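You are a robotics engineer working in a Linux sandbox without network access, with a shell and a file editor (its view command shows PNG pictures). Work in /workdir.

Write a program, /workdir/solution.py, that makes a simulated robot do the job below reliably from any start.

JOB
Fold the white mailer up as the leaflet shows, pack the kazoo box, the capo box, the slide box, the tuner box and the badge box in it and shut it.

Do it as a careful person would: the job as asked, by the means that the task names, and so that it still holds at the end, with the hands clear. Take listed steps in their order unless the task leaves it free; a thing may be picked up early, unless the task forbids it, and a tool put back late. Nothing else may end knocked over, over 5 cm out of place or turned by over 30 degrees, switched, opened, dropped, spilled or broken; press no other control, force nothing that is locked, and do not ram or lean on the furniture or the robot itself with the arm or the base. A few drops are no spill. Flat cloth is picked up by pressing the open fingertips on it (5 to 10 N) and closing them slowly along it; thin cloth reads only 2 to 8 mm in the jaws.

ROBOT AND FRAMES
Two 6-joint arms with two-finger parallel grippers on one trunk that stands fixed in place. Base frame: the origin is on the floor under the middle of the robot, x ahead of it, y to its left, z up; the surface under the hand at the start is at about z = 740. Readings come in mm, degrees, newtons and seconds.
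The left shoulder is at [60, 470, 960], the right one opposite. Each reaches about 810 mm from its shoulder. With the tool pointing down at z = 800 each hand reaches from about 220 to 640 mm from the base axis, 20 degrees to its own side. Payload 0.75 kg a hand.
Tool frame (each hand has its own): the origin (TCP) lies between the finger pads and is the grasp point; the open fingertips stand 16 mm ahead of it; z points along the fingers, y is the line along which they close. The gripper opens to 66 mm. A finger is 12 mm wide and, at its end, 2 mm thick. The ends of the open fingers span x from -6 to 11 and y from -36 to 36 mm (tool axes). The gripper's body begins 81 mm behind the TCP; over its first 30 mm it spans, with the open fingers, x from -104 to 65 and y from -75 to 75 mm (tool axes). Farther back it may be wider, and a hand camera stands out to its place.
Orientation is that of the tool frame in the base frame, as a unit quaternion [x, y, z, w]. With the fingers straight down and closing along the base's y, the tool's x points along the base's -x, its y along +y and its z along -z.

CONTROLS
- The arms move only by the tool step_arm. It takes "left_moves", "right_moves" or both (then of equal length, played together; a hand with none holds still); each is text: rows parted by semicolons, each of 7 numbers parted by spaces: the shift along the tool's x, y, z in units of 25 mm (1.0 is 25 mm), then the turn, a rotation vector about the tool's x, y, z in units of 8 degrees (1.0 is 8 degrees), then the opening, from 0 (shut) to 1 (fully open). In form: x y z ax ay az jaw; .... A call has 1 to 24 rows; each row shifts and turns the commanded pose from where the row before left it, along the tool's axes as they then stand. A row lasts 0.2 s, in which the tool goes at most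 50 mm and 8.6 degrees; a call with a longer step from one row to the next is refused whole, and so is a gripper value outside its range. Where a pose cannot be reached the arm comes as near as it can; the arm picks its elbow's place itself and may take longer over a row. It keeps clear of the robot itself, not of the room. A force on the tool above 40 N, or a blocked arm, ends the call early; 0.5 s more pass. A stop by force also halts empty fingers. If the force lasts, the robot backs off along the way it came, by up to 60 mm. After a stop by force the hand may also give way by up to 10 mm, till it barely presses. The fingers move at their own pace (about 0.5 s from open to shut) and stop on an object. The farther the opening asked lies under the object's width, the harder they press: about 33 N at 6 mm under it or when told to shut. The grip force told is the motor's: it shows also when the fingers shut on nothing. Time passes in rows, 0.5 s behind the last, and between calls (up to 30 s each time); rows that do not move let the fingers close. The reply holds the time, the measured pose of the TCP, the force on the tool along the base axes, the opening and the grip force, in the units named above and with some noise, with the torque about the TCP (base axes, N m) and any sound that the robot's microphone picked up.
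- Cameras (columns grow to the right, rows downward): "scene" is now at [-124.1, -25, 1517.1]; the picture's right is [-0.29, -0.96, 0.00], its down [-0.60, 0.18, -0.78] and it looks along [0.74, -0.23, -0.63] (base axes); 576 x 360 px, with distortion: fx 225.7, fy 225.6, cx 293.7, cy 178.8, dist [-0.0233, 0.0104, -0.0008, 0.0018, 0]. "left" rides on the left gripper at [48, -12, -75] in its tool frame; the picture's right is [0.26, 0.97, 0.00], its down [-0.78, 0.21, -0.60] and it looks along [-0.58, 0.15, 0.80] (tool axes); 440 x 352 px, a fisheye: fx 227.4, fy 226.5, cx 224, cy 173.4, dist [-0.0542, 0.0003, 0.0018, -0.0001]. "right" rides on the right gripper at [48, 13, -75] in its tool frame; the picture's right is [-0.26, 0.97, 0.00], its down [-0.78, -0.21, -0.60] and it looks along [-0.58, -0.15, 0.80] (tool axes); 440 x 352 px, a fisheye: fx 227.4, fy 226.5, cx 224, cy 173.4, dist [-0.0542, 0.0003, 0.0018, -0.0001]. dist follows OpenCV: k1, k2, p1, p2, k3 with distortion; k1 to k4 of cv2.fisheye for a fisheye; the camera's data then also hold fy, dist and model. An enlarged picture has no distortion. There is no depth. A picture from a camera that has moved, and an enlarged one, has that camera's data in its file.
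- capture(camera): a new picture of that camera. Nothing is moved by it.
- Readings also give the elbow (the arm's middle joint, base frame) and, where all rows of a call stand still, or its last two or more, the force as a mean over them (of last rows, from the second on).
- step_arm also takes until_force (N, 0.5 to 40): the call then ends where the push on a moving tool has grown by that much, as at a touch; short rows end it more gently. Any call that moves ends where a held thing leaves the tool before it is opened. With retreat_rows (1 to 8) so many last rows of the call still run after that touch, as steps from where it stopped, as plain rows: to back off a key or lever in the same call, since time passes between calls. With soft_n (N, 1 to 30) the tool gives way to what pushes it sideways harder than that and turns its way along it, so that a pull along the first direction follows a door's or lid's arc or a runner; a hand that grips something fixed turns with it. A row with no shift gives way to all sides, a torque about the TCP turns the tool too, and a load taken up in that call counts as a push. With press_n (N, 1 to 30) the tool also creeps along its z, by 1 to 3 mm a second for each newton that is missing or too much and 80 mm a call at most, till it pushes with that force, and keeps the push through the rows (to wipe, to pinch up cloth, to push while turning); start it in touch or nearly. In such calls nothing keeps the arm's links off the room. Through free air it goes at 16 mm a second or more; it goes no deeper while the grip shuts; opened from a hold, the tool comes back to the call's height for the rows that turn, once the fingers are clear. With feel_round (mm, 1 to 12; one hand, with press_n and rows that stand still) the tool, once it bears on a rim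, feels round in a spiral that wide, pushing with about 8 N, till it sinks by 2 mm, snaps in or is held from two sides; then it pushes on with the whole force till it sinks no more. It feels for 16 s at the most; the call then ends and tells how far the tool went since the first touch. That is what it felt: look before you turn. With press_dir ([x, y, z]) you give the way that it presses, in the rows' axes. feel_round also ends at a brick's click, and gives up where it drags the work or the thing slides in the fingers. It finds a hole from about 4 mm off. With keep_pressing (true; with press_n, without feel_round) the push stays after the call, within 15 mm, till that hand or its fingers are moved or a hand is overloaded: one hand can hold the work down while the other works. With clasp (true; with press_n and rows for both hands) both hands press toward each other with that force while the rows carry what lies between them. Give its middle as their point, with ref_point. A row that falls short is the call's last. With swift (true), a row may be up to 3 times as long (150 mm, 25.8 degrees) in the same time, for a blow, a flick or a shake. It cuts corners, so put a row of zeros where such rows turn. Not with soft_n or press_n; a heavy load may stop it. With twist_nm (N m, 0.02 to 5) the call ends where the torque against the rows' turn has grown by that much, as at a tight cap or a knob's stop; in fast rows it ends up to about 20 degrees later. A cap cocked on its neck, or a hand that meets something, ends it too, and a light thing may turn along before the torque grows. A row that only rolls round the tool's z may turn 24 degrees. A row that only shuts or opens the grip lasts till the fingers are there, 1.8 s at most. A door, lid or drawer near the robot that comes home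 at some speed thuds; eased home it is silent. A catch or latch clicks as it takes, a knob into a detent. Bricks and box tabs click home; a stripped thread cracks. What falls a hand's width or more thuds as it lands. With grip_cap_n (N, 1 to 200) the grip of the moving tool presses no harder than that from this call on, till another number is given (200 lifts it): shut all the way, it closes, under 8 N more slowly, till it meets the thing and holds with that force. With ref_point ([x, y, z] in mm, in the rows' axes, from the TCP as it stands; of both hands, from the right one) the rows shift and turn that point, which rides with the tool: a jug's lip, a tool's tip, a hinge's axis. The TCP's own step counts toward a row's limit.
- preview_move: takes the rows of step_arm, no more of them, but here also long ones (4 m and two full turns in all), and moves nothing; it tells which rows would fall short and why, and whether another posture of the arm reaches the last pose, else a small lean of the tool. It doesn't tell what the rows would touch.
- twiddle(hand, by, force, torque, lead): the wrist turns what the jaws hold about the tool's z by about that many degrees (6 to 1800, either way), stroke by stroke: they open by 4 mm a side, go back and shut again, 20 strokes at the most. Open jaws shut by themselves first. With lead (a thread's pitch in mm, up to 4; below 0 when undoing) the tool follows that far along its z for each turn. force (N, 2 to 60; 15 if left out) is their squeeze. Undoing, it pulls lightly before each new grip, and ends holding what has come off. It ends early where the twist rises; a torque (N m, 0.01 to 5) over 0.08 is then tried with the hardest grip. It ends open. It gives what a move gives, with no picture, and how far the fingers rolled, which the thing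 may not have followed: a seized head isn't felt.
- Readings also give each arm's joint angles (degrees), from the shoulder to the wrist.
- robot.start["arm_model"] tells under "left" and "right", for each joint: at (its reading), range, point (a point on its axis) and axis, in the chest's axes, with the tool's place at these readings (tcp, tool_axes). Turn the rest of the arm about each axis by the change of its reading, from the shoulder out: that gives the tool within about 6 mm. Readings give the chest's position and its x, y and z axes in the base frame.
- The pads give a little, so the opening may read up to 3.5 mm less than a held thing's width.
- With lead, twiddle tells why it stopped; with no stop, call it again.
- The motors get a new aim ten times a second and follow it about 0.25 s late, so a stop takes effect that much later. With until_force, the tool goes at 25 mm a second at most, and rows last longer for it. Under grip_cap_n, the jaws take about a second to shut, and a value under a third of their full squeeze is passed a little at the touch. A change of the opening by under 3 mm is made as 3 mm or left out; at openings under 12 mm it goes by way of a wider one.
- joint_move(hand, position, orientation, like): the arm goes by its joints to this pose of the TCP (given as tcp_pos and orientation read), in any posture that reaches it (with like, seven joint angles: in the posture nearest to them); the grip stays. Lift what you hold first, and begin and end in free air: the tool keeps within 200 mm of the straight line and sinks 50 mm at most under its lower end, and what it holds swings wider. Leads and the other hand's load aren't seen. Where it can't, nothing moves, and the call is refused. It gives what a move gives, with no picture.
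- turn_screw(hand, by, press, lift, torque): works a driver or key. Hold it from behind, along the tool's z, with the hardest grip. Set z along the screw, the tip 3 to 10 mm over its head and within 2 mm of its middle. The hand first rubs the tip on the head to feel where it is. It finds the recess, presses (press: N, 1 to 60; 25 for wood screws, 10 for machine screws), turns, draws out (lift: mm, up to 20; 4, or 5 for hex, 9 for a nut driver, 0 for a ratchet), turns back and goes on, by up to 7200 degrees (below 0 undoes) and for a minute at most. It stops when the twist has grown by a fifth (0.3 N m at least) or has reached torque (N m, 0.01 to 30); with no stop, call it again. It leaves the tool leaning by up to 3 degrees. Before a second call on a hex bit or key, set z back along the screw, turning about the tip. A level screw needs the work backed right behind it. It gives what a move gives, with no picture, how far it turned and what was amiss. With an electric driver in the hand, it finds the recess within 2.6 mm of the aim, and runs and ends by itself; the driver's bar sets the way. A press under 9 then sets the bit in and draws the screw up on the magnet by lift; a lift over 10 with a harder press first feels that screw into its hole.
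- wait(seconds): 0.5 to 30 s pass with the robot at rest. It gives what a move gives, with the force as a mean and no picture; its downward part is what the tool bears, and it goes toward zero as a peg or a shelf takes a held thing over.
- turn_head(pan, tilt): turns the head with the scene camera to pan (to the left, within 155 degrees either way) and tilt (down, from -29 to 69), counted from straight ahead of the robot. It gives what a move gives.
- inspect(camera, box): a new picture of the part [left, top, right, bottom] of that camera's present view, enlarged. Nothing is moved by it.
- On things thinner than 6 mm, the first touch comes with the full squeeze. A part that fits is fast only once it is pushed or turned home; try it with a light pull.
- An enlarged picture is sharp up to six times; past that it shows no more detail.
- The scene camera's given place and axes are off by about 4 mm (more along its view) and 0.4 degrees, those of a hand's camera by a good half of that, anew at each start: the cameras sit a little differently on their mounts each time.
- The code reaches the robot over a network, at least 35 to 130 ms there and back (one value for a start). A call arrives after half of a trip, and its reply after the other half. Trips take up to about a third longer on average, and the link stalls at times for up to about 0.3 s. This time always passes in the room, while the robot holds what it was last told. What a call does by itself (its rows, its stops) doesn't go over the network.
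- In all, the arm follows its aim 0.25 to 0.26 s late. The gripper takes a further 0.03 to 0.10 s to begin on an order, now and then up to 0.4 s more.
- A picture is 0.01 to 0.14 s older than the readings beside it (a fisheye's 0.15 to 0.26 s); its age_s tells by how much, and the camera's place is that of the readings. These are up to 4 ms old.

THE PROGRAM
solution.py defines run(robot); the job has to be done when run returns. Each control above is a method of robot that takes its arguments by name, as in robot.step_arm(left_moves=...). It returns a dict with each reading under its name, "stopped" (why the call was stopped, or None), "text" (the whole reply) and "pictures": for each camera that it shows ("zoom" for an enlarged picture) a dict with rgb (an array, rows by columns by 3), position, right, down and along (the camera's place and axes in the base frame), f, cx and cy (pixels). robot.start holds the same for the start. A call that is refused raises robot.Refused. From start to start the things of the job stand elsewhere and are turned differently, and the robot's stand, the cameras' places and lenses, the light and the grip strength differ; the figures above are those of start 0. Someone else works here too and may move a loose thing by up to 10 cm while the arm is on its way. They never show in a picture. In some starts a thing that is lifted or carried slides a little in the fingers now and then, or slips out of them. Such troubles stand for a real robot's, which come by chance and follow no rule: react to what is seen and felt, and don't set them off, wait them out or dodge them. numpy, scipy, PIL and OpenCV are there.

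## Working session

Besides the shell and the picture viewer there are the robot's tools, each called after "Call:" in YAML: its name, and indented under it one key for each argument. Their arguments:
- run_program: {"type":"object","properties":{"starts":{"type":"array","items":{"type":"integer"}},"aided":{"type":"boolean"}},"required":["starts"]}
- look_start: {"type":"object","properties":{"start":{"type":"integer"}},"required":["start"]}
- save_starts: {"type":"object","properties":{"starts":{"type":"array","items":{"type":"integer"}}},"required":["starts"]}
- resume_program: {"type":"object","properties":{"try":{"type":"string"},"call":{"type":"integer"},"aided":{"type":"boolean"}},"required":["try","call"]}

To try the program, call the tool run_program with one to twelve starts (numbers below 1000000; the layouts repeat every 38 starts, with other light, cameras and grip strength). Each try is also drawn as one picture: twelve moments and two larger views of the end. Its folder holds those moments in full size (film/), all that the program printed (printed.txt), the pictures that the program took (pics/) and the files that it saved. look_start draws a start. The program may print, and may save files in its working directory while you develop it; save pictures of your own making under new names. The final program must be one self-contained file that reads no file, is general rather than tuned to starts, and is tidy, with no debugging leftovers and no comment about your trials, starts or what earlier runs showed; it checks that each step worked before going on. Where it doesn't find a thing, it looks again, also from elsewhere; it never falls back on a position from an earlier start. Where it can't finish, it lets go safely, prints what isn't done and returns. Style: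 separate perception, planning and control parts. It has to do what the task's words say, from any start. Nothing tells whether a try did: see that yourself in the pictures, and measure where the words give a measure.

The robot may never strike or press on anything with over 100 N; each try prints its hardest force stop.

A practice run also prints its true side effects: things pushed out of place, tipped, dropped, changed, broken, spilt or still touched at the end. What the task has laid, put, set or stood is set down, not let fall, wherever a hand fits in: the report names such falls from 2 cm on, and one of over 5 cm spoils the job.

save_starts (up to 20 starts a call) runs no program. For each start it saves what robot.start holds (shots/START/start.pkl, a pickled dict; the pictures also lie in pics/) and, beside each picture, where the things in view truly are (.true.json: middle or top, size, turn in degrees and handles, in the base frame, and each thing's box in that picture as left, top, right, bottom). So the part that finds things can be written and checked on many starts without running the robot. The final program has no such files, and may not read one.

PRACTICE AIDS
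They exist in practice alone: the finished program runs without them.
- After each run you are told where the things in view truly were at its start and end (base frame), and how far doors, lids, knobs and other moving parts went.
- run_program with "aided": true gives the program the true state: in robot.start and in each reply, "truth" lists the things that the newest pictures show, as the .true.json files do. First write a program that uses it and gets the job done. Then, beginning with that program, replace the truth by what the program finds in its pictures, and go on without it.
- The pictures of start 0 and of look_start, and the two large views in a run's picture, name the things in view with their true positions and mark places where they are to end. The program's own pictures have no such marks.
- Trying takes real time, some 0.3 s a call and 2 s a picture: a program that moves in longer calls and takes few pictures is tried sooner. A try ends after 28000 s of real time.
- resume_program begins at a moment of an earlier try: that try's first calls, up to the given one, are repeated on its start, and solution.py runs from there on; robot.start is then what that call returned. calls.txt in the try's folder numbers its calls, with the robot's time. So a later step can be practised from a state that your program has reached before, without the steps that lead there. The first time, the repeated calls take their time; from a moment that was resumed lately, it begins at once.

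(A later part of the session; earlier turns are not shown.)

```bash
cd /workdir; cat src/e2_strokes.py
```

```text
# ======================================================================================================
# Planning: the strokes of the hands, in the mailer's frame
# ======================================================================================================

AMPLE = 12.0        # leeway beyond which a place or variant is no better
LID_CREASED = 20


def leaning(angle, toward):
    """A finger direction that is turned from straight down toward a level direction."""
    return toward * sind(angle) - Z * cosd(angle)


class Stroke:
    """One hand's way of doing one thing to the mailer. It has variants, of which the first are preferred."""
    hand, variants = RIGHT, [1, -1]
    base, variant, arm = np.eye(4), None, None

    def keys(self):
        """Poses that outline the stroke."""
        raise NotImplementedError

    def merits(self, arms, room, poses):
        """The leeway of each variant for each pose of the mailer."""
        self.base, paths = np.eye(4), []
        for self.variant in self.variants:
            paths.append(self.keys())
        paths = np.array(paths)
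        grazing = apply(paths, HAND_CORNERS)[..., 2].min((1, 2)) < 2
        leeway = in_batches(lambda some: ease(arms[self.hand], room, some[:, None, None] @ paths), poses, 200)
        return np.minimum(leeway, AMPLE) - 100 * grazing - 0.4 * np.arange(len(paths)) / 2

    def bind(self, arms, room, pose):
        """Picks the best variant, and from now on gives poses in the base frame."""
        merits = self.merits(arms, room, pose[None])[0]
        self.base, self.variant, self.arm = pose, self.variants[merits.argmax()], arms[self.hand]
        return self


class Straddle(Stroke):
    """One finger pins the card inside a hinge while the other takes the panel by its edge and folds it.

    A low panel is lifted by leaning the hand with the edge stuck to the outer finger; a steep one is pushed over.
    The path is a list of (lean, opening). In a section across the hinge, u runs inward from it.
    """
    variants = [(sign, roll) for roll in (0, 8, -8, 16, -16, 24, -24) for sign in (1, -1)]
    FLAT, STEEP, LANDING_LEAN = 7, 43, -6.5

    def __init__(self, crease, angle):
        self.hinge, self.length, self.angle = hinge_frame(crease.panel), crease.length, angle
        self.flat, self.lifting = angle < self.FLAT, angle < self.STEEP
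        if self.flat:
            self.variants = self.variants[:6]
        self.pin = min(64 + self.edge(angle)[0], self.length + 9)
        if self.lifting:
            self.pin = min(self.pin - 2.5, 14)
            self.path = self.lifting_path(33 if self.flat else 52)
        else:
            self.path = self.pushing_path(crease.overbend)

    def edge(self, angle, face=-1):
        """The section point of the panel's free edge, on its outer (-1) or inner (1) face."""
        return np.array([-self.length * cosd(angle) + face * CARD / 2 * sind(angle),
                         CARD / 2 + self.length * sind(angle) + face * CARD / 2 * cosd(angle)])

    def lifting_path(self, last_lean):
        lean = np.arange(0, last_lean + 0.1, 1.5)
        height = max(self.length * sind(self.angle) - CARD, 0)
        u, z = self.pin + height * sind(lean), CARD / 2 + height * cosd(lean)
        along = z * sind(lean) - u * cosd(lean)
        opening = np.sqrt(np.maximum(along ** 2 - u ** 2 - z ** 2 + self.length ** 2, 0)) - along - 0.087 * height
        return list(zip(lean, np.minimum(opening, FULL_OPENING)))

    def pushing_path(self, last_angle):
        path, pin, radius = [], np.array([self.pin, CARD]), min(0.62 * self.length, 0.75 * self.pin)

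        def from_finger(point, lean):
            return (point - pin) @ [-cosd(lean), sind(lean)], (point - pin) @ [sind(lean), cosd(lean)]

        def gap(angle, lean):
            across, up = from_finger(self.edge(angle, 1), lean)
            return across + 0.087 * up

        for angle in np.arange(self.angle, last_angle + 0.1, 3.0):
            outward = -np.array([sind(angle), cosd(angle)])
            touch = np.array([-radius * cosd(angle), CARD / 2 + radius * sind(angle)]) + CARD / 2 * outward - pin
            lean = np.clip(min((angle - max(self.angle, 60)) * 0.8, atand(touch[1], -touch[0])), 0, 46)
            while angle > 120 and gap(angle, lean) < 2 and lean < 46:
                lean += 0.5
            if angle > 120 and gap(angle, lean) < 0:
                break
            across, up = from_finger(self.edge(angle), lean)
            opening = across - 0.087 * max(up, 0) if angle - lean < 95 else (
                (CARD / 2 - outward @ [self.pin, CARD / 2]) / (outward @ [-cosd(lean), sind(lean)]))
            path.append((lean, min(opening, FULL_OPENING)))
        return path

    def pad(self, opening):
        """The part of the inner finger that bears on the card."""
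        sign, roll = self.variant
        return fingertip(sign, opening) - 6 * np.sign(roll) * X

    def at(self, lean=0.0, opening=FULL_OPENING, z=1.0, back=0.0):
        sign, roll = self.variant
        R = pointing(np.zeros(3), leaning(lean, -X), sign * X)[:3, :3] @ spin(1, roll)
        return self.base @ self.hinge @ frame(R, np.array([self.pin - back, 0, z]) - R @ self.pad(opening))

    def inward(self):
        return (self.base @ self.hinge)[:3, 0]

    def on_outer_finger(self, lean):
        return self.at(lean, z=max(-2 - FULL_OPENING * sind(lean), 1))

    def start_at(self, lean):
        """Makes the path begin at the lean at which both fingers were felt to bear."""
        self.path = [(a + lean + 1.5, opening) for a, opening in self.path]

    def clear_path(self):
        """The path, as far as the arm can follow it and the gripper's body stays off the table."""
        poses = np.array([self.at(*step) for step in self.path])
        clear = (apply(poses, HAND_CORNERS)[..., 2].min(1) > TABLE + 5) & (joint_leeway(joint_path(self.arm, poses)) > -1)
        clear[:4] = True
        path = np.array(self.path)[np.logical_and.accumulate(clear)]
        return path if self.lifting else self.gradual([(0, FULL_OPENING), *path])

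    def way_back(self, path, pose, opening):
        """From where the hand has got to on the path, to the open hand nearly upright."""
        lean = atand(-self.inward() @ pose[:3, 2], -pose[2, 2])
        if self.lifting:
            steps = [(lean, d) for d in np.arange(min(opening, 65), FULL_OPENING, 3)]
            steps += [(a, FULL_OPENING) for a in np.arange(lean, 5, -5)]
        else:
            steps = [(lean, opening)] + [(a, d) for a, d in path[::-2] if d > opening]
        return self.gradual([(min(a, 45 + d / 8), d) for a, d in steps + [(steps[-1][0], FULL_OPENING)]])

    @staticmethod
    def gradual(steps):
        """More steps where the jaws would move faster than the arm can make up for."""
        return np.vstack([steps[0]] + [np.linspace(a, b, int(abs(a[1] - b[1]) / 3.5) + 2)[1:] for a, b in zip(steps, steps[1:])])

    def merits(self, arms, room, poses):
        """Close to the shoulder the joints' friction takes up much of the push that a flat panel needs."""
        reach = norm((poses @ self.hinge)[:, :2, 3] - SHOULDER[RIGHT][:2])[:, None]
        return np.minimum(super().merits(arms, room, poses), (reach - 240) / 10 if self.flat else AMPLE)

    def keys(self):
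        steps = [step for step in self.path if step[0] < 47]
        first = self.LANDING_LEAN if self.flat else 0
        return [self.at(first, z=85), self.at(first, z=4)] + [self.at(*steps[i]) for i in (len(steps) // 3, 2 * len(steps) // 3, -1)]


class EarRoll(Stroke):
    """Pinches an ear from above and swings it far in, past where it is to rest."""
    OVERBEND, RADIUS, DEPTH, WALL = 158, 42, 13, 83

    def __init__(self, side, end, angles):
        self.name, self.wall, self.side, self.end = f'{side} {end} ear', f'{side} wall', SIDES[side], -1 if end == 'front' else 1
        self.angle = angles[self.name]
        held = np.array([self.side * (156.8 - self.DEPTH / 2), self.end * (EAR_Y + self.RADIUS), CARD / 2])
        drawn = apply(folded(self.name, angles), held) - apply(folded(self.name, {**angles, self.wall: self.WALL}), held)
        self.drawn = shift(*drawn[:2])

    def at(self, angle, depth=DEPTH):
        point = np.array([self.side * (156.8 - depth), self.end * (EAR_Y + self.RADIUS), CARD / 2])
        return (self.base @ self.drawn @ folded(self.name, {self.wall: self.WALL, self.name: angle})
                @ pointing(point, -self.side * X, self.variant * Z))

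    def keys(self):
        return [self.at(self.angle, -50)] + [self.at(a) for a in np.linspace(self.angle, self.OVERBEND, 5)]


class WallGrip(Stroke):
    """Pinches a side wall from above, to hold or to move the whole mailer."""
    variants = [(sign, lean) for lean in (0, 15, -15, 30, -30) for sign in (1, -1)]
    DEPTH = 23

    def __init__(self, side, y, angle, stations, last_angle=None):
        self.name, self.side, self.y, self.angle = f'{side} wall', SIDES[side], y, angle
        self.stations, self.last_angle = stations, last_angle or angle

    def at(self, angle=None, depth=DEPTH, moved=np.eye(4)):
        sign, lean = self.variant
        point = np.array([self.side * (SIDE_X + SIDE_LENGTH - depth), self.y, CARD / 2])
        return (self.base @ moved @ folded(self.name, {self.name: self.angle if angle is None else angle})
                @ pointing(point, -self.side * X * cosd(lean) - Y * sind(lean), sign * Z))

    def keeps_off(self, card):
        """Drops the variants in which the hand's body would touch the card, and tells whether any are left."""
        clear = []
        for self.variant in self.variants:
            if (card.query(apply(self.at(), HAND_SPHERES[:, :3]))[0] > HAND_SPHERES[:, 3]).all():
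                clear.append(self.variant)
        self.variants = clear
        return bool(clear)

    def keys(self):
        last = self.at(self.last_angle, moved=self.stations[-1])
        return [shift(z=65) @ self.at(), *(self.at(moved=moved) for moved in self.stations), last, shift(z=65) @ last]


class Drag(Stroke):
    """Slides the flat blank with shut fingertips pressed on its base."""
    variants = [(heading, lean) for lean in (0, 25, -25) for heading in (0, 90, 180, 270)]

    def __init__(self, stations):
        self.stations = stations

    def at(self, moved, z):
        heading, lean = self.variant
        R = spin(2, heading)
        return self.base @ moved @ pointing(np.array([0, 70, z]), leaning(lean, R @ X), R @ Y)

    def keys(self):
        return [self.at(self.stations[0], 80), self.at(self.stations[-1], 80)] + [self.at(moved, 4) for moved in self.stations]


class FrontRoll(Stroke):
    """The shut left fingers get under the blank's end, lift the front wall and push the inner wall over it.

    They push close to the top of the wall, so that the first of the two hinges there is creased the more. The right
    hand tips the tray up to let them under, and may then slide it toward the left arm.
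    Steps are (u, z, share of the tipping, share of the slide).
    """
    hand, variants = LEFT, [1]
    ALONG, LEAN, HEADROOM = 78, 33, 42
    LEAVE = [(8, 75, 0, 1), (-60, 120, 0, 1)]

    def __init__(self, wall, curl, slide):
        self.slide, self.sprung_back = slide, curl > 40
        end_u, end_z = self.on_card(wall, curl, ROLL_LENGTH)
        rise = 0 if self.sprung_back else max(self.HEADROOM - end_z, 0)
        self.tipping = atand(rise, self.ALONG + SIDE_X)
        if self.sprung_back:
            u, z = self.on_card(wall, curl, 28)
            self.approach = [(-120, 120, 0, 0), (u - 22, z + 20, 0, 0)]
            self.onset = [(u - 3, z + 2, 0, 0)]
            self.lift = [(*self.on_card(wall + share * (90 - wall), curl, 28), 0, share) for share in (0.25, 0.5, 0.75, 1)]
            self.turn_in = [((7, 8), [self.over(np.clip(curl, 70, 85))])]
        else:
            z = end_z + rise - self.HEADROOM + 6
            self.approach = [(-140, 110, 1, 0), (-140, max(z, 40), 1, 0), (end_u - 4, z, 1, 0)]
            self.onset = [(end_u + 10, z, 1, 0), (end_u + 10 + rise / 8, z + 2, 0, 0)]
            self.lift = self.arc(min(atand(z, -end_u - 10) + 8, 72), 82)
            self.turn_in = [((8, 3), [(0, 78, 0, 1), (9, 77, 0, 1), self.over(42)]), ((8, 9), [self.over(55), self.over(70)])]
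        self.turn_in.append(((0, 10), [self.over(88)]))

    @staticmethod
    def on_card(wall, curl, distance):
        """The point at a distance beyond the top of the front wall."""
        return -53 * cosd(wall) - distance * cosd(wall + curl), CARD / 2 + 53 * sind(wall) + distance * sind(wall + curl)

    @staticmethod
    def arc(first, last):
        angle = span(first, last, 10)
        radius = np.interp(angle, [12, 26, 45, 60, 82], [90, 87, 83, 80, 77])
        share = np.interp(angle, [max(first, 30), last], [0, 1])
        return list(zip(-radius * cosd(angle), CARD / 2 + radius * sind(angle), 0 * share, share))

    def over(self, angle):
        """A step on a small circle round the top of the upright wall."""
        return *self.on_card(90, angle, 28), 0, 1

    def inward(self):
        return self.base[:3, 1]

    def fine_steps(self, steps):
        scale = [1, 1, 3.7 * self.tipping, self.slide]
        return np.vstack([np.linspace(a, b, int(norm(np.subtract(a, b) * scale) / 5) + 2)[1:] for a, b in zip(steps, steps[1:])])

    def moved(self, tipped, slid):
        """What the right hand does to the tray."""
        return shift(-SIDE_X, -self.slide * slid) @ frame(spin(1, -self.tipping * tipped)) @ shift(SIDE_X)

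    def at(self, u, z, _, slid):
        return (self.base @ self.moved(0, slid) @ hinge_frame('front wall')
                @ pointing(np.array([u, -self.ALONG, z]), leaning(self.LEAN, X), Y))

    def keys(self):
        return [self.at(*step) for step in self.approach + self.lift[1::2] + [steps[-1] for _, steps in self.turn_in]]


class TuckIn(Stroke):
    """Straddles the front wall and draws the inner wall down against it, while the outer finger backs the wall up.

    Steps are (u, z, lean, opening).
    """
    variants = [-1]
    ALONG = -66
    HOVER = [(60, 125, 15, 56), (37, 78, 3, 56)]
    LAND = [(37, 78, 3, 56), (37, 54, 3, 56), (35, 44, 2, 46), (32, 34, 1, 38), (29, 25, 0, 32)]
    DRAW = [(29, 25, 0, 32), (22, 16, 0, 25), (9, 12, 0, 9)]

    def __init__(self, roll):
        self.moved, self.left_hand = roll.moved(0, 1), roll.at(*roll.over(80))

    def merits(self, arms, room, poses):
        """The forearm has to keep clear of the left hand, which still holds the wall."""
        leeway = super().merits(arms, room, poses)
        centres, radii = arms[RIGHT].spheres(arms[RIGHT].joints(poses @ self.at(*self.LAND[-1])), 0)
        forearm, left = slice(-len(FOREARM_SPHERES), None), apply(poses @ self.left_hand, HAND_SPHERES[:, :3])
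        gaps = norm(centres[:, forearm, None] - left[:, None]) - radii[forearm, None] - HAND_SPHERES[:, 3]
        return np.fmin(leeway, (gaps.min((1, 2))[:, None] - 24) / 2)

    def at(self, u, z, lean, opening):
        return self.base @ self.moved @ hinge_frame('front wall') @ pointing(
            np.array([u, -self.ALONG, z]), leaning(lean, -X), self.variant * X, fingertip(self.variant, opening))

    def rebase(self, pose):
        self.base, self.moved = pose, np.eye(4)

    def astride(self, u, z):
        return self.at(u, z, 0, -1)

    def path(self, steps):
        """The poses and openings for one row after the other."""
        steps = np.vstack([np.linspace(a, b, 5)[1:] for a, b in zip(steps, steps[1:])])
        return [self.at(*step) for step in steps], steps[:, 3]

    def wedged(self, lean):
        """The inner fingertip at the foot of the inner wall, and the outer finger against the top of the front wall."""
        return self.at(9, 11, lean, 9 * cosd(lean) + 44 * sind(lean))

    def keys(self):
        return [self.at(*step) for step in self.HOVER + self.DRAW[::2]] + [self.astride(14, 100), self.wedged(20)]


class TopPress(Stroke):
    """The shut fingertips press on top of the double wall, which drives its tabs home in their slots."""
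    variants = [(along, lean, sign) for lean in (0, 8) for along in (0, 40, -40) for sign in (1, -1)]

    def at(self, z):
        along, lean, sign = self.variant
        return self.base @ hinge_frame('front wall') @ pointing(np.array([7, along, z]), leaning(lean, -X), sign * Y)

    def keys(self):
        return [self.at(120), self.at(52)]


class Clamp(Stroke):
    """The left hand holds the tray down by its near wall."""
    hand, variants = LEFT, [1]

    def at(self, depth, back=0):
        return self.base @ pointing(np.array([SIDE_X, -35 - back, 53.5 - depth]), leaning(42, Y), X)

    def keys(self):
        return [self.at(-70, 30), self.at(20), self.at(-40, 120)]


class EarFlatten(Stroke):
    """Sweeps a back ear flat against its side wall, so that it springs back to a right angle."""
    variants = [-1]
    OVERBEND = 184

    def __init__(self, side, angle):
        self.side, self.name, self.wall, self.angle = SIDES[side], f'{side} back ear', f'{side} wall', angle

    def at(self, angle, up=0):
        point = apply(folded(self.name, {self.wall: 89, self.name: angle}), [self.side * 156.8, EAR_Y + 40, -8])
        return self.base @ pointing(point + up * Z, leaning(15, -Y), self.variant * X, TIP - 18 * Z)

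    def keys(self):
        return [self.at(self.angle - 16, 70)] + [self.at(a) for a in np.linspace(self.angle - 16, self.OVERBEND, 3)]


class LidLift(Stroke):
    """Pinches the tuck flap and swings the lid up by it, which creases the back wall."""
    variants = [(sign, lean) for lean in (0, 15, 30, 40) for sign in (1, -1)]
    TOP, RELEASE = 95, 33

    def __init__(self, angles):
        self.flap, self.start = angles['flap'], angles['back wall']

    def at(self, angle, depth=18):
        sign, lean = self.variant
        angles = {'back wall': min(angle, 90), 'lid': max(angle - 90, 0), 'flap': self.flap - 12 * min(angle / 70, 1)}
        tension = folded('back wall', {'back wall': angle})[:3, 1] * 2 * min(angle / 20, 1)
        return self.base @ shift(*tension) @ folded('flap', angles) @ pointing(
            np.array([0, FLAP_Y + FLAP_LENGTH - depth, CARD / 2]), -X * sind(lean) - Y * cosd(lean), sign * Z)

    def keys(self):
        return [self.at(0, -55)] + [self.at(a) for a in (0, 25, 50, 65, 78, 90, self.TOP + 3)]


class LidPush(Stroke):
    """The right fingers push the lid over from behind; in the end they part, and one of them backs up the tray.

    Steps are (back wall angle, lid angle, distance along the lid, lean of the hand, distance off the lid).
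    """
    ALONG, HEEL = 12, 38
    RAISE = [(35, 2, 145, 70), (50, 4, 145, 66), (62, 6, 140, 62), (80, 8, 120, 60)]
    BEND, LOWER = [(88, 14, 70, 58), (91, 28, 60, 45)], [(92, 50, 58, 25), (91, 60, 55, 20)]

    def at(self, wall, lid, distance, lean, off=0, opening=0):
        point = apply(folded('lid', {'back wall': wall, 'lid': lid}), [self.ALONG, LID_Y + distance, -off])
        return self.base @ pointing(point, leaning(lean, -Y), self.variant * leaning(90 + lean, -Y),
                                    fingertip(self.variant, opening))

    def astride(self, lid):
        """The open hand with one fingertip on the lid and the other against the back wall."""
        distances = span(40, 70, 0.25)
        ahead = apply(folded('lid', {'back wall': 90, 'lid': lid}), grid([0], LID_Y + distances, [0])) - [0, BACK_Y + 2, self.HEEL]
        i = np.abs(norm(ahead) - FULL_OPENING - 1).argmin()
        return self.at(90, lid, distances[i], atand(ahead[i, 2], -ahead[i, 1]), opening=FULL_OPENING)

    def felt_at(self, pose):
        """Takes the back wall to be where the rear fingertip has met it."""
        heel = apply(inverse(self.base) @ pose, fingertip(-self.variant, FULL_OPENING))
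        self.base = self.base @ shift(y=heel[1] - BACK_Y - 2)

    def plan(self, wall, lid):
        """The poses of the approach, and the parts of the sweep. A creased lid is pushed at its hinge first."""
        if lid > LID_CREASED:
            wall = max(wall, 45)
            approach = [(wall, lid, 90, 60, 70), (wall, lid, 20, 60, 35), (wall, lid, 6, 60, 10)]
            sweep = [[(a, lid, 6, 60) for a in span(wall, 92, 10)], [(92, lid, 30, 45), *self.LOWER]]
        else:
            approach = [(wall, lid, 270, 70, 20), (wall, lid, 215, 70, 30), (wall, lid, 145, 70, 15)]
            sweep = [[step for step in self.RAISE if step[0] > min(wall + lid, 79)], self.BEND, self.LOWER]
        approach = [self.at(*step) for step in approach]
        return [shift(z=60) @ approach[0], *approach], [[self.at(*step) for step in part] for part in sweep]

    def keys(self):
        approach, sweep = self.plan(30, 0)
        return approach + [part[-1] for part in sweep] + [self.astride(60), self.astride(82), shift(z=70) @ self.astride(82)]


class FlapTuck(Stroke):
    """The shut left fingers back up the tray, steer the tuck flap in behind the front wall and press the lid home.

    Steps are (lid angle, flap angle, distance down the flap).
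    """
    hand, variants = LEFT, [1]
    STEER = [(60, 110, 26), (68, 112, 25), (74, 116, 24), (78, 116, 21), (82, 100, 14)]

    def point(self, y, z):
        return self.base @ pointing(np.array([LidPush.ALONG, y, z]), leaning(48, Y), X, TIP + 3 * X)

    def at(self, lid, flap, distance, off=0):
        point = apply(folded('flap', {'back wall': 90, 'lid': lid, 'flap': flap}), [LidPush.ALONG, FLAP_Y + distance, -off])
        return self.base @ pointing(point, leaning(52, Y), X, TIP + 3 * X)

    def felt_at(self, pose):
        """Takes the front wall to be where the fingertips have met it."""
        self.base = self.base @ shift(y=apply(inverse(self.base) @ pose, TIP + 3 * X)[1] - FRONT_Y + 2)

    def keys(self):
        return [self.point(-150, 110), self.point(-95, 30), self.point(-150, 50), self.at(60, 60, 26, 25),
                self.at(*self.STEER[0]), self.at(*self.STEER[-1]), self.point(-58, 53)]


class Packing(Stroke):
    """Stands for putting things anywhere in the tray."""

    def keys(self):
        return [self.base @ pointing(np.array([x, y, z]), -Z, self.variant * X)
                for x, y in ((-68, 5), (62, -32), (62, 38)) for z in (9, 85)]
```

```bash
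cd /workdir; cat src/f_control.py src/g1_job.py
```

```text
# ======================================================================================================
# Control: moving the soft arms
# ======================================================================================================

class Arm:
    """What an arm is meant to do, and the command that makes its soft joints do it."""

    def __init__(self, hand, reply):
        self.hand = hand
        self.kinematics, self.camera_seat, self.camera_white = Kinematics(hand), np.eye(4), None
        self.opening = FULL_OPENING
        self.push, self.push_at = np.zeros(3), TIP
        self.rest_at(read_joints(reply, hand))
        self.sent = self.command(self.goal)

    def rest_at(self, q):
        self.goal, self.heading, self.trim = q, np.zeros(6), np.zeros(6)

    def command(self, q):
        """Leads the wanted posture by the joints' sag and dead band, and by the give that makes the push."""
        point = apply(tool_pose(self.hand, q), self.push_at)
        give = SAG * gravity_torques(self.hand, q) - joint_torques(self.hand, q, point, self.push) / STIFFNESS
        return q - give + self.heading * (DEAD_BAND + DEAD_BAND_PER_LOAD * np.abs(give)) + self.trim

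    def advance(self, q):
        self.heading = np.clip(self.heading + (q - self.goal) / 0.12, -1, 1)
        self.goal = q
        return self.command(q)

    def rows_needed(self, command):
        step = inverse(tool_pose(self.hand, self.sent)) @ tool_pose(self.hand, command)
        return int(max(norm(step[:3, 3]) / 46, norm(turn_vector(step)) / 8)) + 1

    def row(self, command, opening):
        step = inverse(tool_pose(self.hand, self.sent)) @ tool_pose(self.hand, command)
        self.sent, self.opening = command, float(np.clip(opening, 0, FULL_OPENING))
        return ' '.join(f'{v:.5f}' for v in (*step[:3, 3] / 25, *turn_vector(step) / 8, self.opening / FULL_OPENING))


class Rig:
    """The robot, moved in true poses."""
    ROWS_PER_CALL = 24

    def __init__(self, robot):
        self.robot, self.reply = robot, robot.start
        self.arms = {hand: Arm(hand, robot.start) for hand in SIDE}
        self.clicks = 0

    def call(self, name, **arguments):
        try:
            reply = getattr(self.robot, name)(**arguments)
        except self.robot.Refused as refusal:
            raise Setback(f'{name} was refused: {refusal}') from refusal
        if 'left_tcp_pos' in reply:
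            self.reply = reply
        self.clicks += str(reply.get('heard') or '').count('click')
        return reply

    def picture(self, camera, box=None):
        if box is None:
            return self.call('capture', camera=camera)['pictures'][camera]
        return self.call('inspect', camera=camera, box=[int(v) for v in box])['pictures']['zoom']

    def hand_shot(self, hand):
        """A picture from a hand's camera, with the camera's pose as calibrated."""
        shot = Shot(self.picture(hand))
        shot.pose = self.pose(hand) @ inverse(read_pose(self.reply, hand)) @ shot.pose @ self.arms[hand].camera_seat
        return shot

    def joints(self, hand):
        return read_joints(self.reply, hand)

    def pose(self, hand):
        return self.arms[hand].kinematics.pose(self.joints(hand))

    def goal(self, hand):
        return self.arms[hand].kinematics.pose(self.arms[hand].goal)

    def opening(self, hand):
        return self.reply[hand + '_opening']

    def anchor(self, hand):
        """Makes the robot's commanded pose known again, after a stop has changed it."""
        arm = self.arms[hand]
        arm.push = np.zeros(3)
        arm.rest_at(self.joints(hand))
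        arm.sent = arm.command(arm.goal)
        pose = tool_pose(hand, arm.sent)
        try:
            self.call('joint_move', hand=hand, position=pose[:3, 3].tolist(), like=np.insert(arm.sent, 2, 0).tolist(),
                      orientation=Rotation.from_matrix(pose[:3, :3]).as_quat().tolist())
        except Setback:
            arm.sent = arm.goal

    def play(self, paths, openings=None, **options):
        """Plays joint paths of one or both hands together; openings gives each hand's at every step."""
        count = max(len(path) for path in paths.values())
        paths = {hand: list(path) + [path[-1]] * (count - len(path)) for hand, path in paths.items()}
        openings = {hand: np.broadcast_to((openings or {}).get(hand, self.arms[hand].opening), count) for hand in paths}
        for hand, path in paths.items():
            if not (joint_leeway(np.array(path)) > -8).all() or np.abs(np.diff([self.arms[hand].goal, *path], axis=0)).max() > 90:
                raise Setback(f'the {hand} arm cannot follow the path')
        rows, steps = {hand: [] for hand in paths}, []
        for i in range(count):
            moves = {hand: (self.arms[hand].sent, self.arms[hand].advance(path[i])) for hand, path in paths.items()}
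            parts = max(self.arms[hand].rows_needed(end) for hand, (_, end) in moves.items())
            for hand, (start, end) in moves.items():
                rows[hand] += [self.arms[hand].row(q, openings[hand][i]) for q in np.linspace(start, end, parts + 1)[1:]]
            steps += [i] * parts
        for first in range(0, len(steps), self.ROWS_PER_CALL):
            moves = {hand + '_moves': ';'.join(rows[hand][first:first + self.ROWS_PER_CALL]) for hand in paths}
            reply = self.call('step_arm', **moves, **options)
            trouble = reply['stopped'] or ('out of reach' in reply['text'] and 'out of reach')
            if not trouble:
                continue
            pushes = {hand: self.arms[hand].push for hand in paths}
            for hand in paths:
                self.anchor(hand)
            if 'left the tool' not in trouble:
                raise Setback(trouble[:90])
            row = re.search(r'row (\d+)', trouble)
            done = min(steps[min(first + (int(row.group(1)) if row else 1), len(steps) - 1)], count - 1)
            for hand in paths:
                self.arms[hand].push = pushes[hand]
            return self.play({hand: path[done:] for hand, path in paths.items()},
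                             {hand: values[done:] for hand, values in openings.items()}, **options)

    def follow(self, hand, poses, opening=None, **options):
        """One row for each pose."""
        self.play({hand: self.arms[hand].kinematics.joints(np.array(poses))},
                  None if opening is None else {hand: opening}, **options)

    def follow_both(self, poses):
        self.play({hand: self.arms[hand].kinematics.joints(np.array(poses[hand])) for hand in poses})

    def line(self, hand, *goals, step=12, angle=6, opening=None):
        """Straight lines through the goals, at most step mm and angle degrees a row."""
        self.follow(hand, glide(self.goal(hand), goals, step, angle), opening)

    def lines(self, goals, step):
        """Both hands along straight lines, leaving and arriving together."""
        count = max(len(glide(self.goal(hand), [goal], step)) for hand, goal in goals.items())
        paths = {}
        for hand, goal in goals.items():
            arm = self.arms[hand]
            paths[hand] = np.linspace(arm.goal, arm.kinematics.joints(goal), count + 1)[1:]
        self.play(paths)

    def grip(self, hand, opening, force=None, rows=3):
        cap = {} if force is None else {'grip_cap_n': force}
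        self.play({hand: [self.arms[hand].goal] * rows}, {hand: opening}, **cap)

    def bear(self, hand, force, at=TIP, sideways=0):
        """From the next move on, the hand presses down with this force."""
        self.arms[hand].push, self.arms[hand].push_at = sideways - force * Z, at

    def touch_down(self, hand, force, at):
        """Presses down till the motors tell of this force, and takes the height reached for the goal.

        Returns how far that lies above the former goal, and the push that keeps up the force there.
        """
        arm, push = self.arms[hand], 0.0
        for _ in range(7):
            lack = force - self.reply[hand + '_contact_force'][2]
            if lack < 2.5:
                break
            push += min(0.8 * lack, 11)
            self.bear(hand, push, at)
            self.play({hand: [arm.goal]})
        tips = [fingertip(side, self.opening(hand)) for side in (1, -1)]
        rise = apply(self.pose(hand), tips)[:, 2].min() - apply(self.goal(hand), tips)[:, 2].min()
        arm.goal = arm.kinematics.joints(shift(z=rise) @ self.goal(hand))
        push = np.clip(push + rise / compliance(hand, arm.goal, at), force - 9, force + 1)
        self.bear(hand, push, at)
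        return rise, push

    def settle(self, hand, tries=2):
        """Corrects what the joints still lack of their goal."""
        arm = self.arms[hand]
        for _ in range(tries):
            miss = inverse(self.goal(hand)) @ self.pose(hand)
            if norm(apply(miss, TIP) - TIP) < 1.2 and norm(turn_vector(miss)) < 0.6:
                return
            lack = arm.goal - self.joints(hand)
            lack[np.abs(lack) < 0.06] = 0
            arm.trim = arm.trim + 0.7 * lack * (lack * arm.heading > 0.9 * np.abs(lack))
            arm.heading = np.where(lack != 0, np.sign(lack), arm.heading)
            self.play({hand: [arm.goal]})
# ======================================================================================================
# The job: getting to know the scene, and moving about in it
# ======================================================================================================

class Workshop:
    """The robot together with all that is known of the scene."""
    HEAD_POSES = ((-12, 50), (-30, 55), (8, 55))
    CALIBRATION_VIEWS = 14

    def __init__(self, robot):
        self.rig = Rig(robot)
        self.room, self.survey = Room(), None
        self.scene, self.correction, self.white = None, np.eye(4), None
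        self.mailer, self.doubt, self.boxes = None, Doubt(), {}

    def kinematics(self):
        return {hand: arm.kinematics for hand, arm in self.rig.arms.items()}

    def zoom(self, points, border=8):
        """An enlarged scene picture that holds all the points."""
        pixels = self.scene.project(np.array(points))
        low, high = pixels.min(0) - border, pixels.max(0) + border
        half = np.minimum(max(*((high - low) / self.scene.size), 1 / 6), 1) * (self.scene.size - 1) / 2
        middle = np.clip((low + high) / 2, half, self.scene.size - 1 - half)
        return Shot(self.rig.picture('scene', np.r_[middle - half, middle + half]), self.correction)

    def obstacles(self, hand):
        """Points on the mailer, on the boxes and on the other arm."""
        other = self.rig.arms[OTHER[hand]]
        centres, radii = other.kinematics.spheres(other.goal, other.opening)
        skin = centres[:, None] + radii[:, None, None] * unit(grid(*[(-1, 0, 1)] * 3))
        card = [apply(self.mailer.pose, shell(self.mailer.angles))] if self.mailer else []
        return np.vstack([skin.reshape(-1, 3), *card, *(box.skin() for box in self.boxes.values())])

    def travel(self, hand, pose, opening=None, load=0):
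        """Takes a hand through free air to a pose; load is how far what it holds stands out."""
        arm = self.rig.arms[hand]
        goal = arm.kinematics.joints(pose)
        if joint_leeway(goal) < -5:
            raise Setback(f'the {hand} hand cannot reach its next pose')
        width = max(self.rig.opening(hand), opening or 0)
        path = plan_travel(arm.kinematics, self.room, arm.goal, goal, width, self.obstacles(hand), load)
        arm.trim, arm.push = np.zeros(6), np.zeros(3)
        self.rig.play({hand: path}, None if opening is None else {hand: opening})

    def reach(self, hand, pose, opening):
        """Travels to a pose over the mailer, and after a long way makes sure that it still lies there."""
        distance, before = norm((self.rig.goal(hand) - pose)[:3, 3]), self.mailer.pose
        self.travel(hand, pose, opening)
        if distance > 80:
            self.look()
            drift = self.mailer.pose @ inverse(before)
            if norm((drift @ pose - pose)[:3, 3]) > 4 or norm(turn_vector(drift)) > 2:
                raise Setback('the mailer has been moved')

    def let_go(self):
        """Opens the hands, draws them out of whatever they are in, and parks them."""
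        rig = self.rig
        for hand, arm in rig.arms.items():
            pose = rig.goal(hand)
            if apply(pose, TIP)[2] < TABLE + 75:
                with contextlib.suppress(Setback):
                    rig.bear(hand, 0)
                    rig.grip(hand, FULL_OPENING if rig.opening(hand) > 1 else 0, rows=4)
                    rig.line(hand, shift(z=25) @ pose @ shift(z=-60), step=8)
        for hand in SIDE:
            with contextlib.suppress(Setback):
                self.park(hand)

    def park(self, *hands):
        for hand in hands:
            if norm((self.rig.goal(hand) - PARKED[hand])[:3, 3]) > 40:
                self.travel(hand, PARKED[hand])

    def look_around(self):
        """Finds the blank, the table and what stands on it."""
        for hand in SIDE:
            self.rig.anchor(hand)
            self.rig.line(hand, shift(290 - self.rig.goal(hand)[0, 3], -60 * SIDE[hand], 30) @ self.rig.goal(hand), step=30)
        self.park(RIGHT, LEFT)
        for pan, tilt in self.HEAD_POSES:
            self.rig.call('turn_head', pan=pan, tilt=tilt)
            self.rig.call('wait', seconds=1)
            self.correction = np.eye(4)
            self.scene = Shot(self.rig.picture('scene'))
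            place, fit = find_blank(self.scene)
            if fit < 0.35:
                continue
            place, self.correction, share = level_scene_camera(self.zoom(apply(lying(place), BLANK_RIM)), place)
            if share > 0.5:
                break
        else:
            raise GiveUp('the flat mailer was not found')
        self.scene = Shot(self.scene.picture, self.correction)
        self.mailer = Mailer(place)
        self.white = card_white(self.scene, self.mailer)
        overview = self.zoom(grid((200, 900), (-950, 500), [TABLE]).tolist() + [[1000, -200, 1050]], 0)
        self.survey = survey_table(overview, self.mailer.pose)
        self.room = Room(self.survey)

    def calibrate(self, hand):
        """Learns where an arm's tool really is, from views of the flat blank. Tells whether that worked."""
        rig, arm, blank = self.rig, self.rig.arms[hand], self.mailer
        mount = inverse(read_pose(rig.robot.start, hand)) @ stated_pose(rig.robot.start['pictures'][hand])
        calibration = ArmCalibration(hand, blank)
        for q in plan_calibration(arm.kinematics, self.room, blank.pose, mount, self.CALIBRATION_VIEWS):
            with contextlib.suppress(Setback):
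                self.travel(hand, arm.kinematics.pose(q), FULL_OPENING)
                rig.call('wait', seconds=0.5)
                shot = Shot(rig.picture(hand))
                calibration.add(shot, rig.joints(hand), inverse(read_pose(rig.reply, hand)) @ shot.pose)
        self.park(hand)
        self.look()
        if apart(self.mailer.place, blank.place) > 5 or not calibration.is_sound():
            return False
        arm.kinematics, arm.camera_seat = calibration.kinematics, nudge(calibration.x[9:15])
        arm.camera_white = calibration.white()
        return True

    def prepare(self):
        self.look_around()
        for hand in (RIGHT, LEFT):
            if not any(self.calibrate(hand) for _ in range(3)):
                raise GiveUp(f'the {hand} arm could not be calibrated')

    def expect(self, angles=None, place=None, slack=12, vague=False):
        """Notes what an action should have done to the mailer, for the next look to check."""
        self.doubt.note(self.mailer, angles or {}, slack, vague)
        self.mailer = Mailer(self.mailer.place if place is None else place, {**self.mailer.angles, **(angles or {})})

    def view(self, shot):
        """A scene picture prepared for fitting, with the robot masked."""
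        parts = [arm.kinematics.silhouette(self.rig.joints(hand), self.rig.opening(hand)) for hand, arm in self.rig.arms.items()]
        return CardView(shot, self.white, [np.concatenate(each) for each in zip(*parts)])

    def hand_view(self, hand, of_card=False):
        """A picture from a hand's camera prepared for fitting, with the fingers masked."""
        shot, arm = self.rig.hand_shot(hand), self.rig.arms[hand]
        fingers = finger_spheres(self.rig.opening(hand))
        return CardView(shot, card_white(shot, self.mailer) if of_card else arm.camera_white,
                        (apply(self.rig.pose(hand), fingers[:, :3]), fingers[:, 3] + 8))

    def mailer_shots(self, mailer):
        """A picture of the tray and one of the lid, wide enough for panels that have not gone where they should."""
        states = [{**mailer.angles, **changes} for changes in
                  ({}, self.doubt.former, {name: mailer.angles[name] / 2 for name in self.doubt.former})]
        parts = [[name for name in PANELS if ('back wall' in lineage(name)) == of_lid] for of_lid in (False, True)]
        return [self.zoom(np.vstack([apply(mailer.pose @ folded(name, angles), FACE_SAMPLES[name])
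                                     for name in names for angles in states]), 4) for names in parts]

    def look(self):
        """Updates the mailer from pictures. Tells whether they showed well what has been worked on."""
        fit = MailerFit(self.mailer, self.doubt, LATCHED if self.rig.clicks >= TABS else ())
        fit.solve([self.view(shot) for shot in self.mailer_shots(fit.mailer)])
        found = fit.found()
        if not found:
            fit.search(self.view(self.zoom(apply(self.mailer.pose, shell(self.mailer.angles, rims_only=True)), 26)))
        if not found or not fit.framed():
            fit.solve([self.view(shot) for shot in self.mailer_shots(fit.mailer)])
        if not fit.found():
            raise Setback('the mailer is not to be seen')
        self.mailer, clear = fit.mailer, fit.clear()
        self.doubt = Doubt(former={} if clear else self.doubt.former)
        return clear

    def look_well(self):
        """Looks with empty hands, which get out of the way if they hide too much."""
        with contextlib.suppress(Setback):
            if self.look():
                return
        self.park(LEFT, RIGHT)
        self.look()
        self.doubt = Doubt()

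    def look_from_hand(self, name, former):
        """Measures one hinge from above, for a panel whose edge rises along the head's line of sight."""
        fit = MailerFit(self.mailer, Doubt(former={name: former}), set(NAMES) - {name})
        fit.solve_angles(self.hand_view(RIGHT, of_card=True))
        fits, seen, _ = (values[NAMES.index(name)] for values in fit.support())
        if fits > 0.3 and seen > 40:
            self.mailer = Mailer(self.mailer.place, fit.mailer.angles)
```

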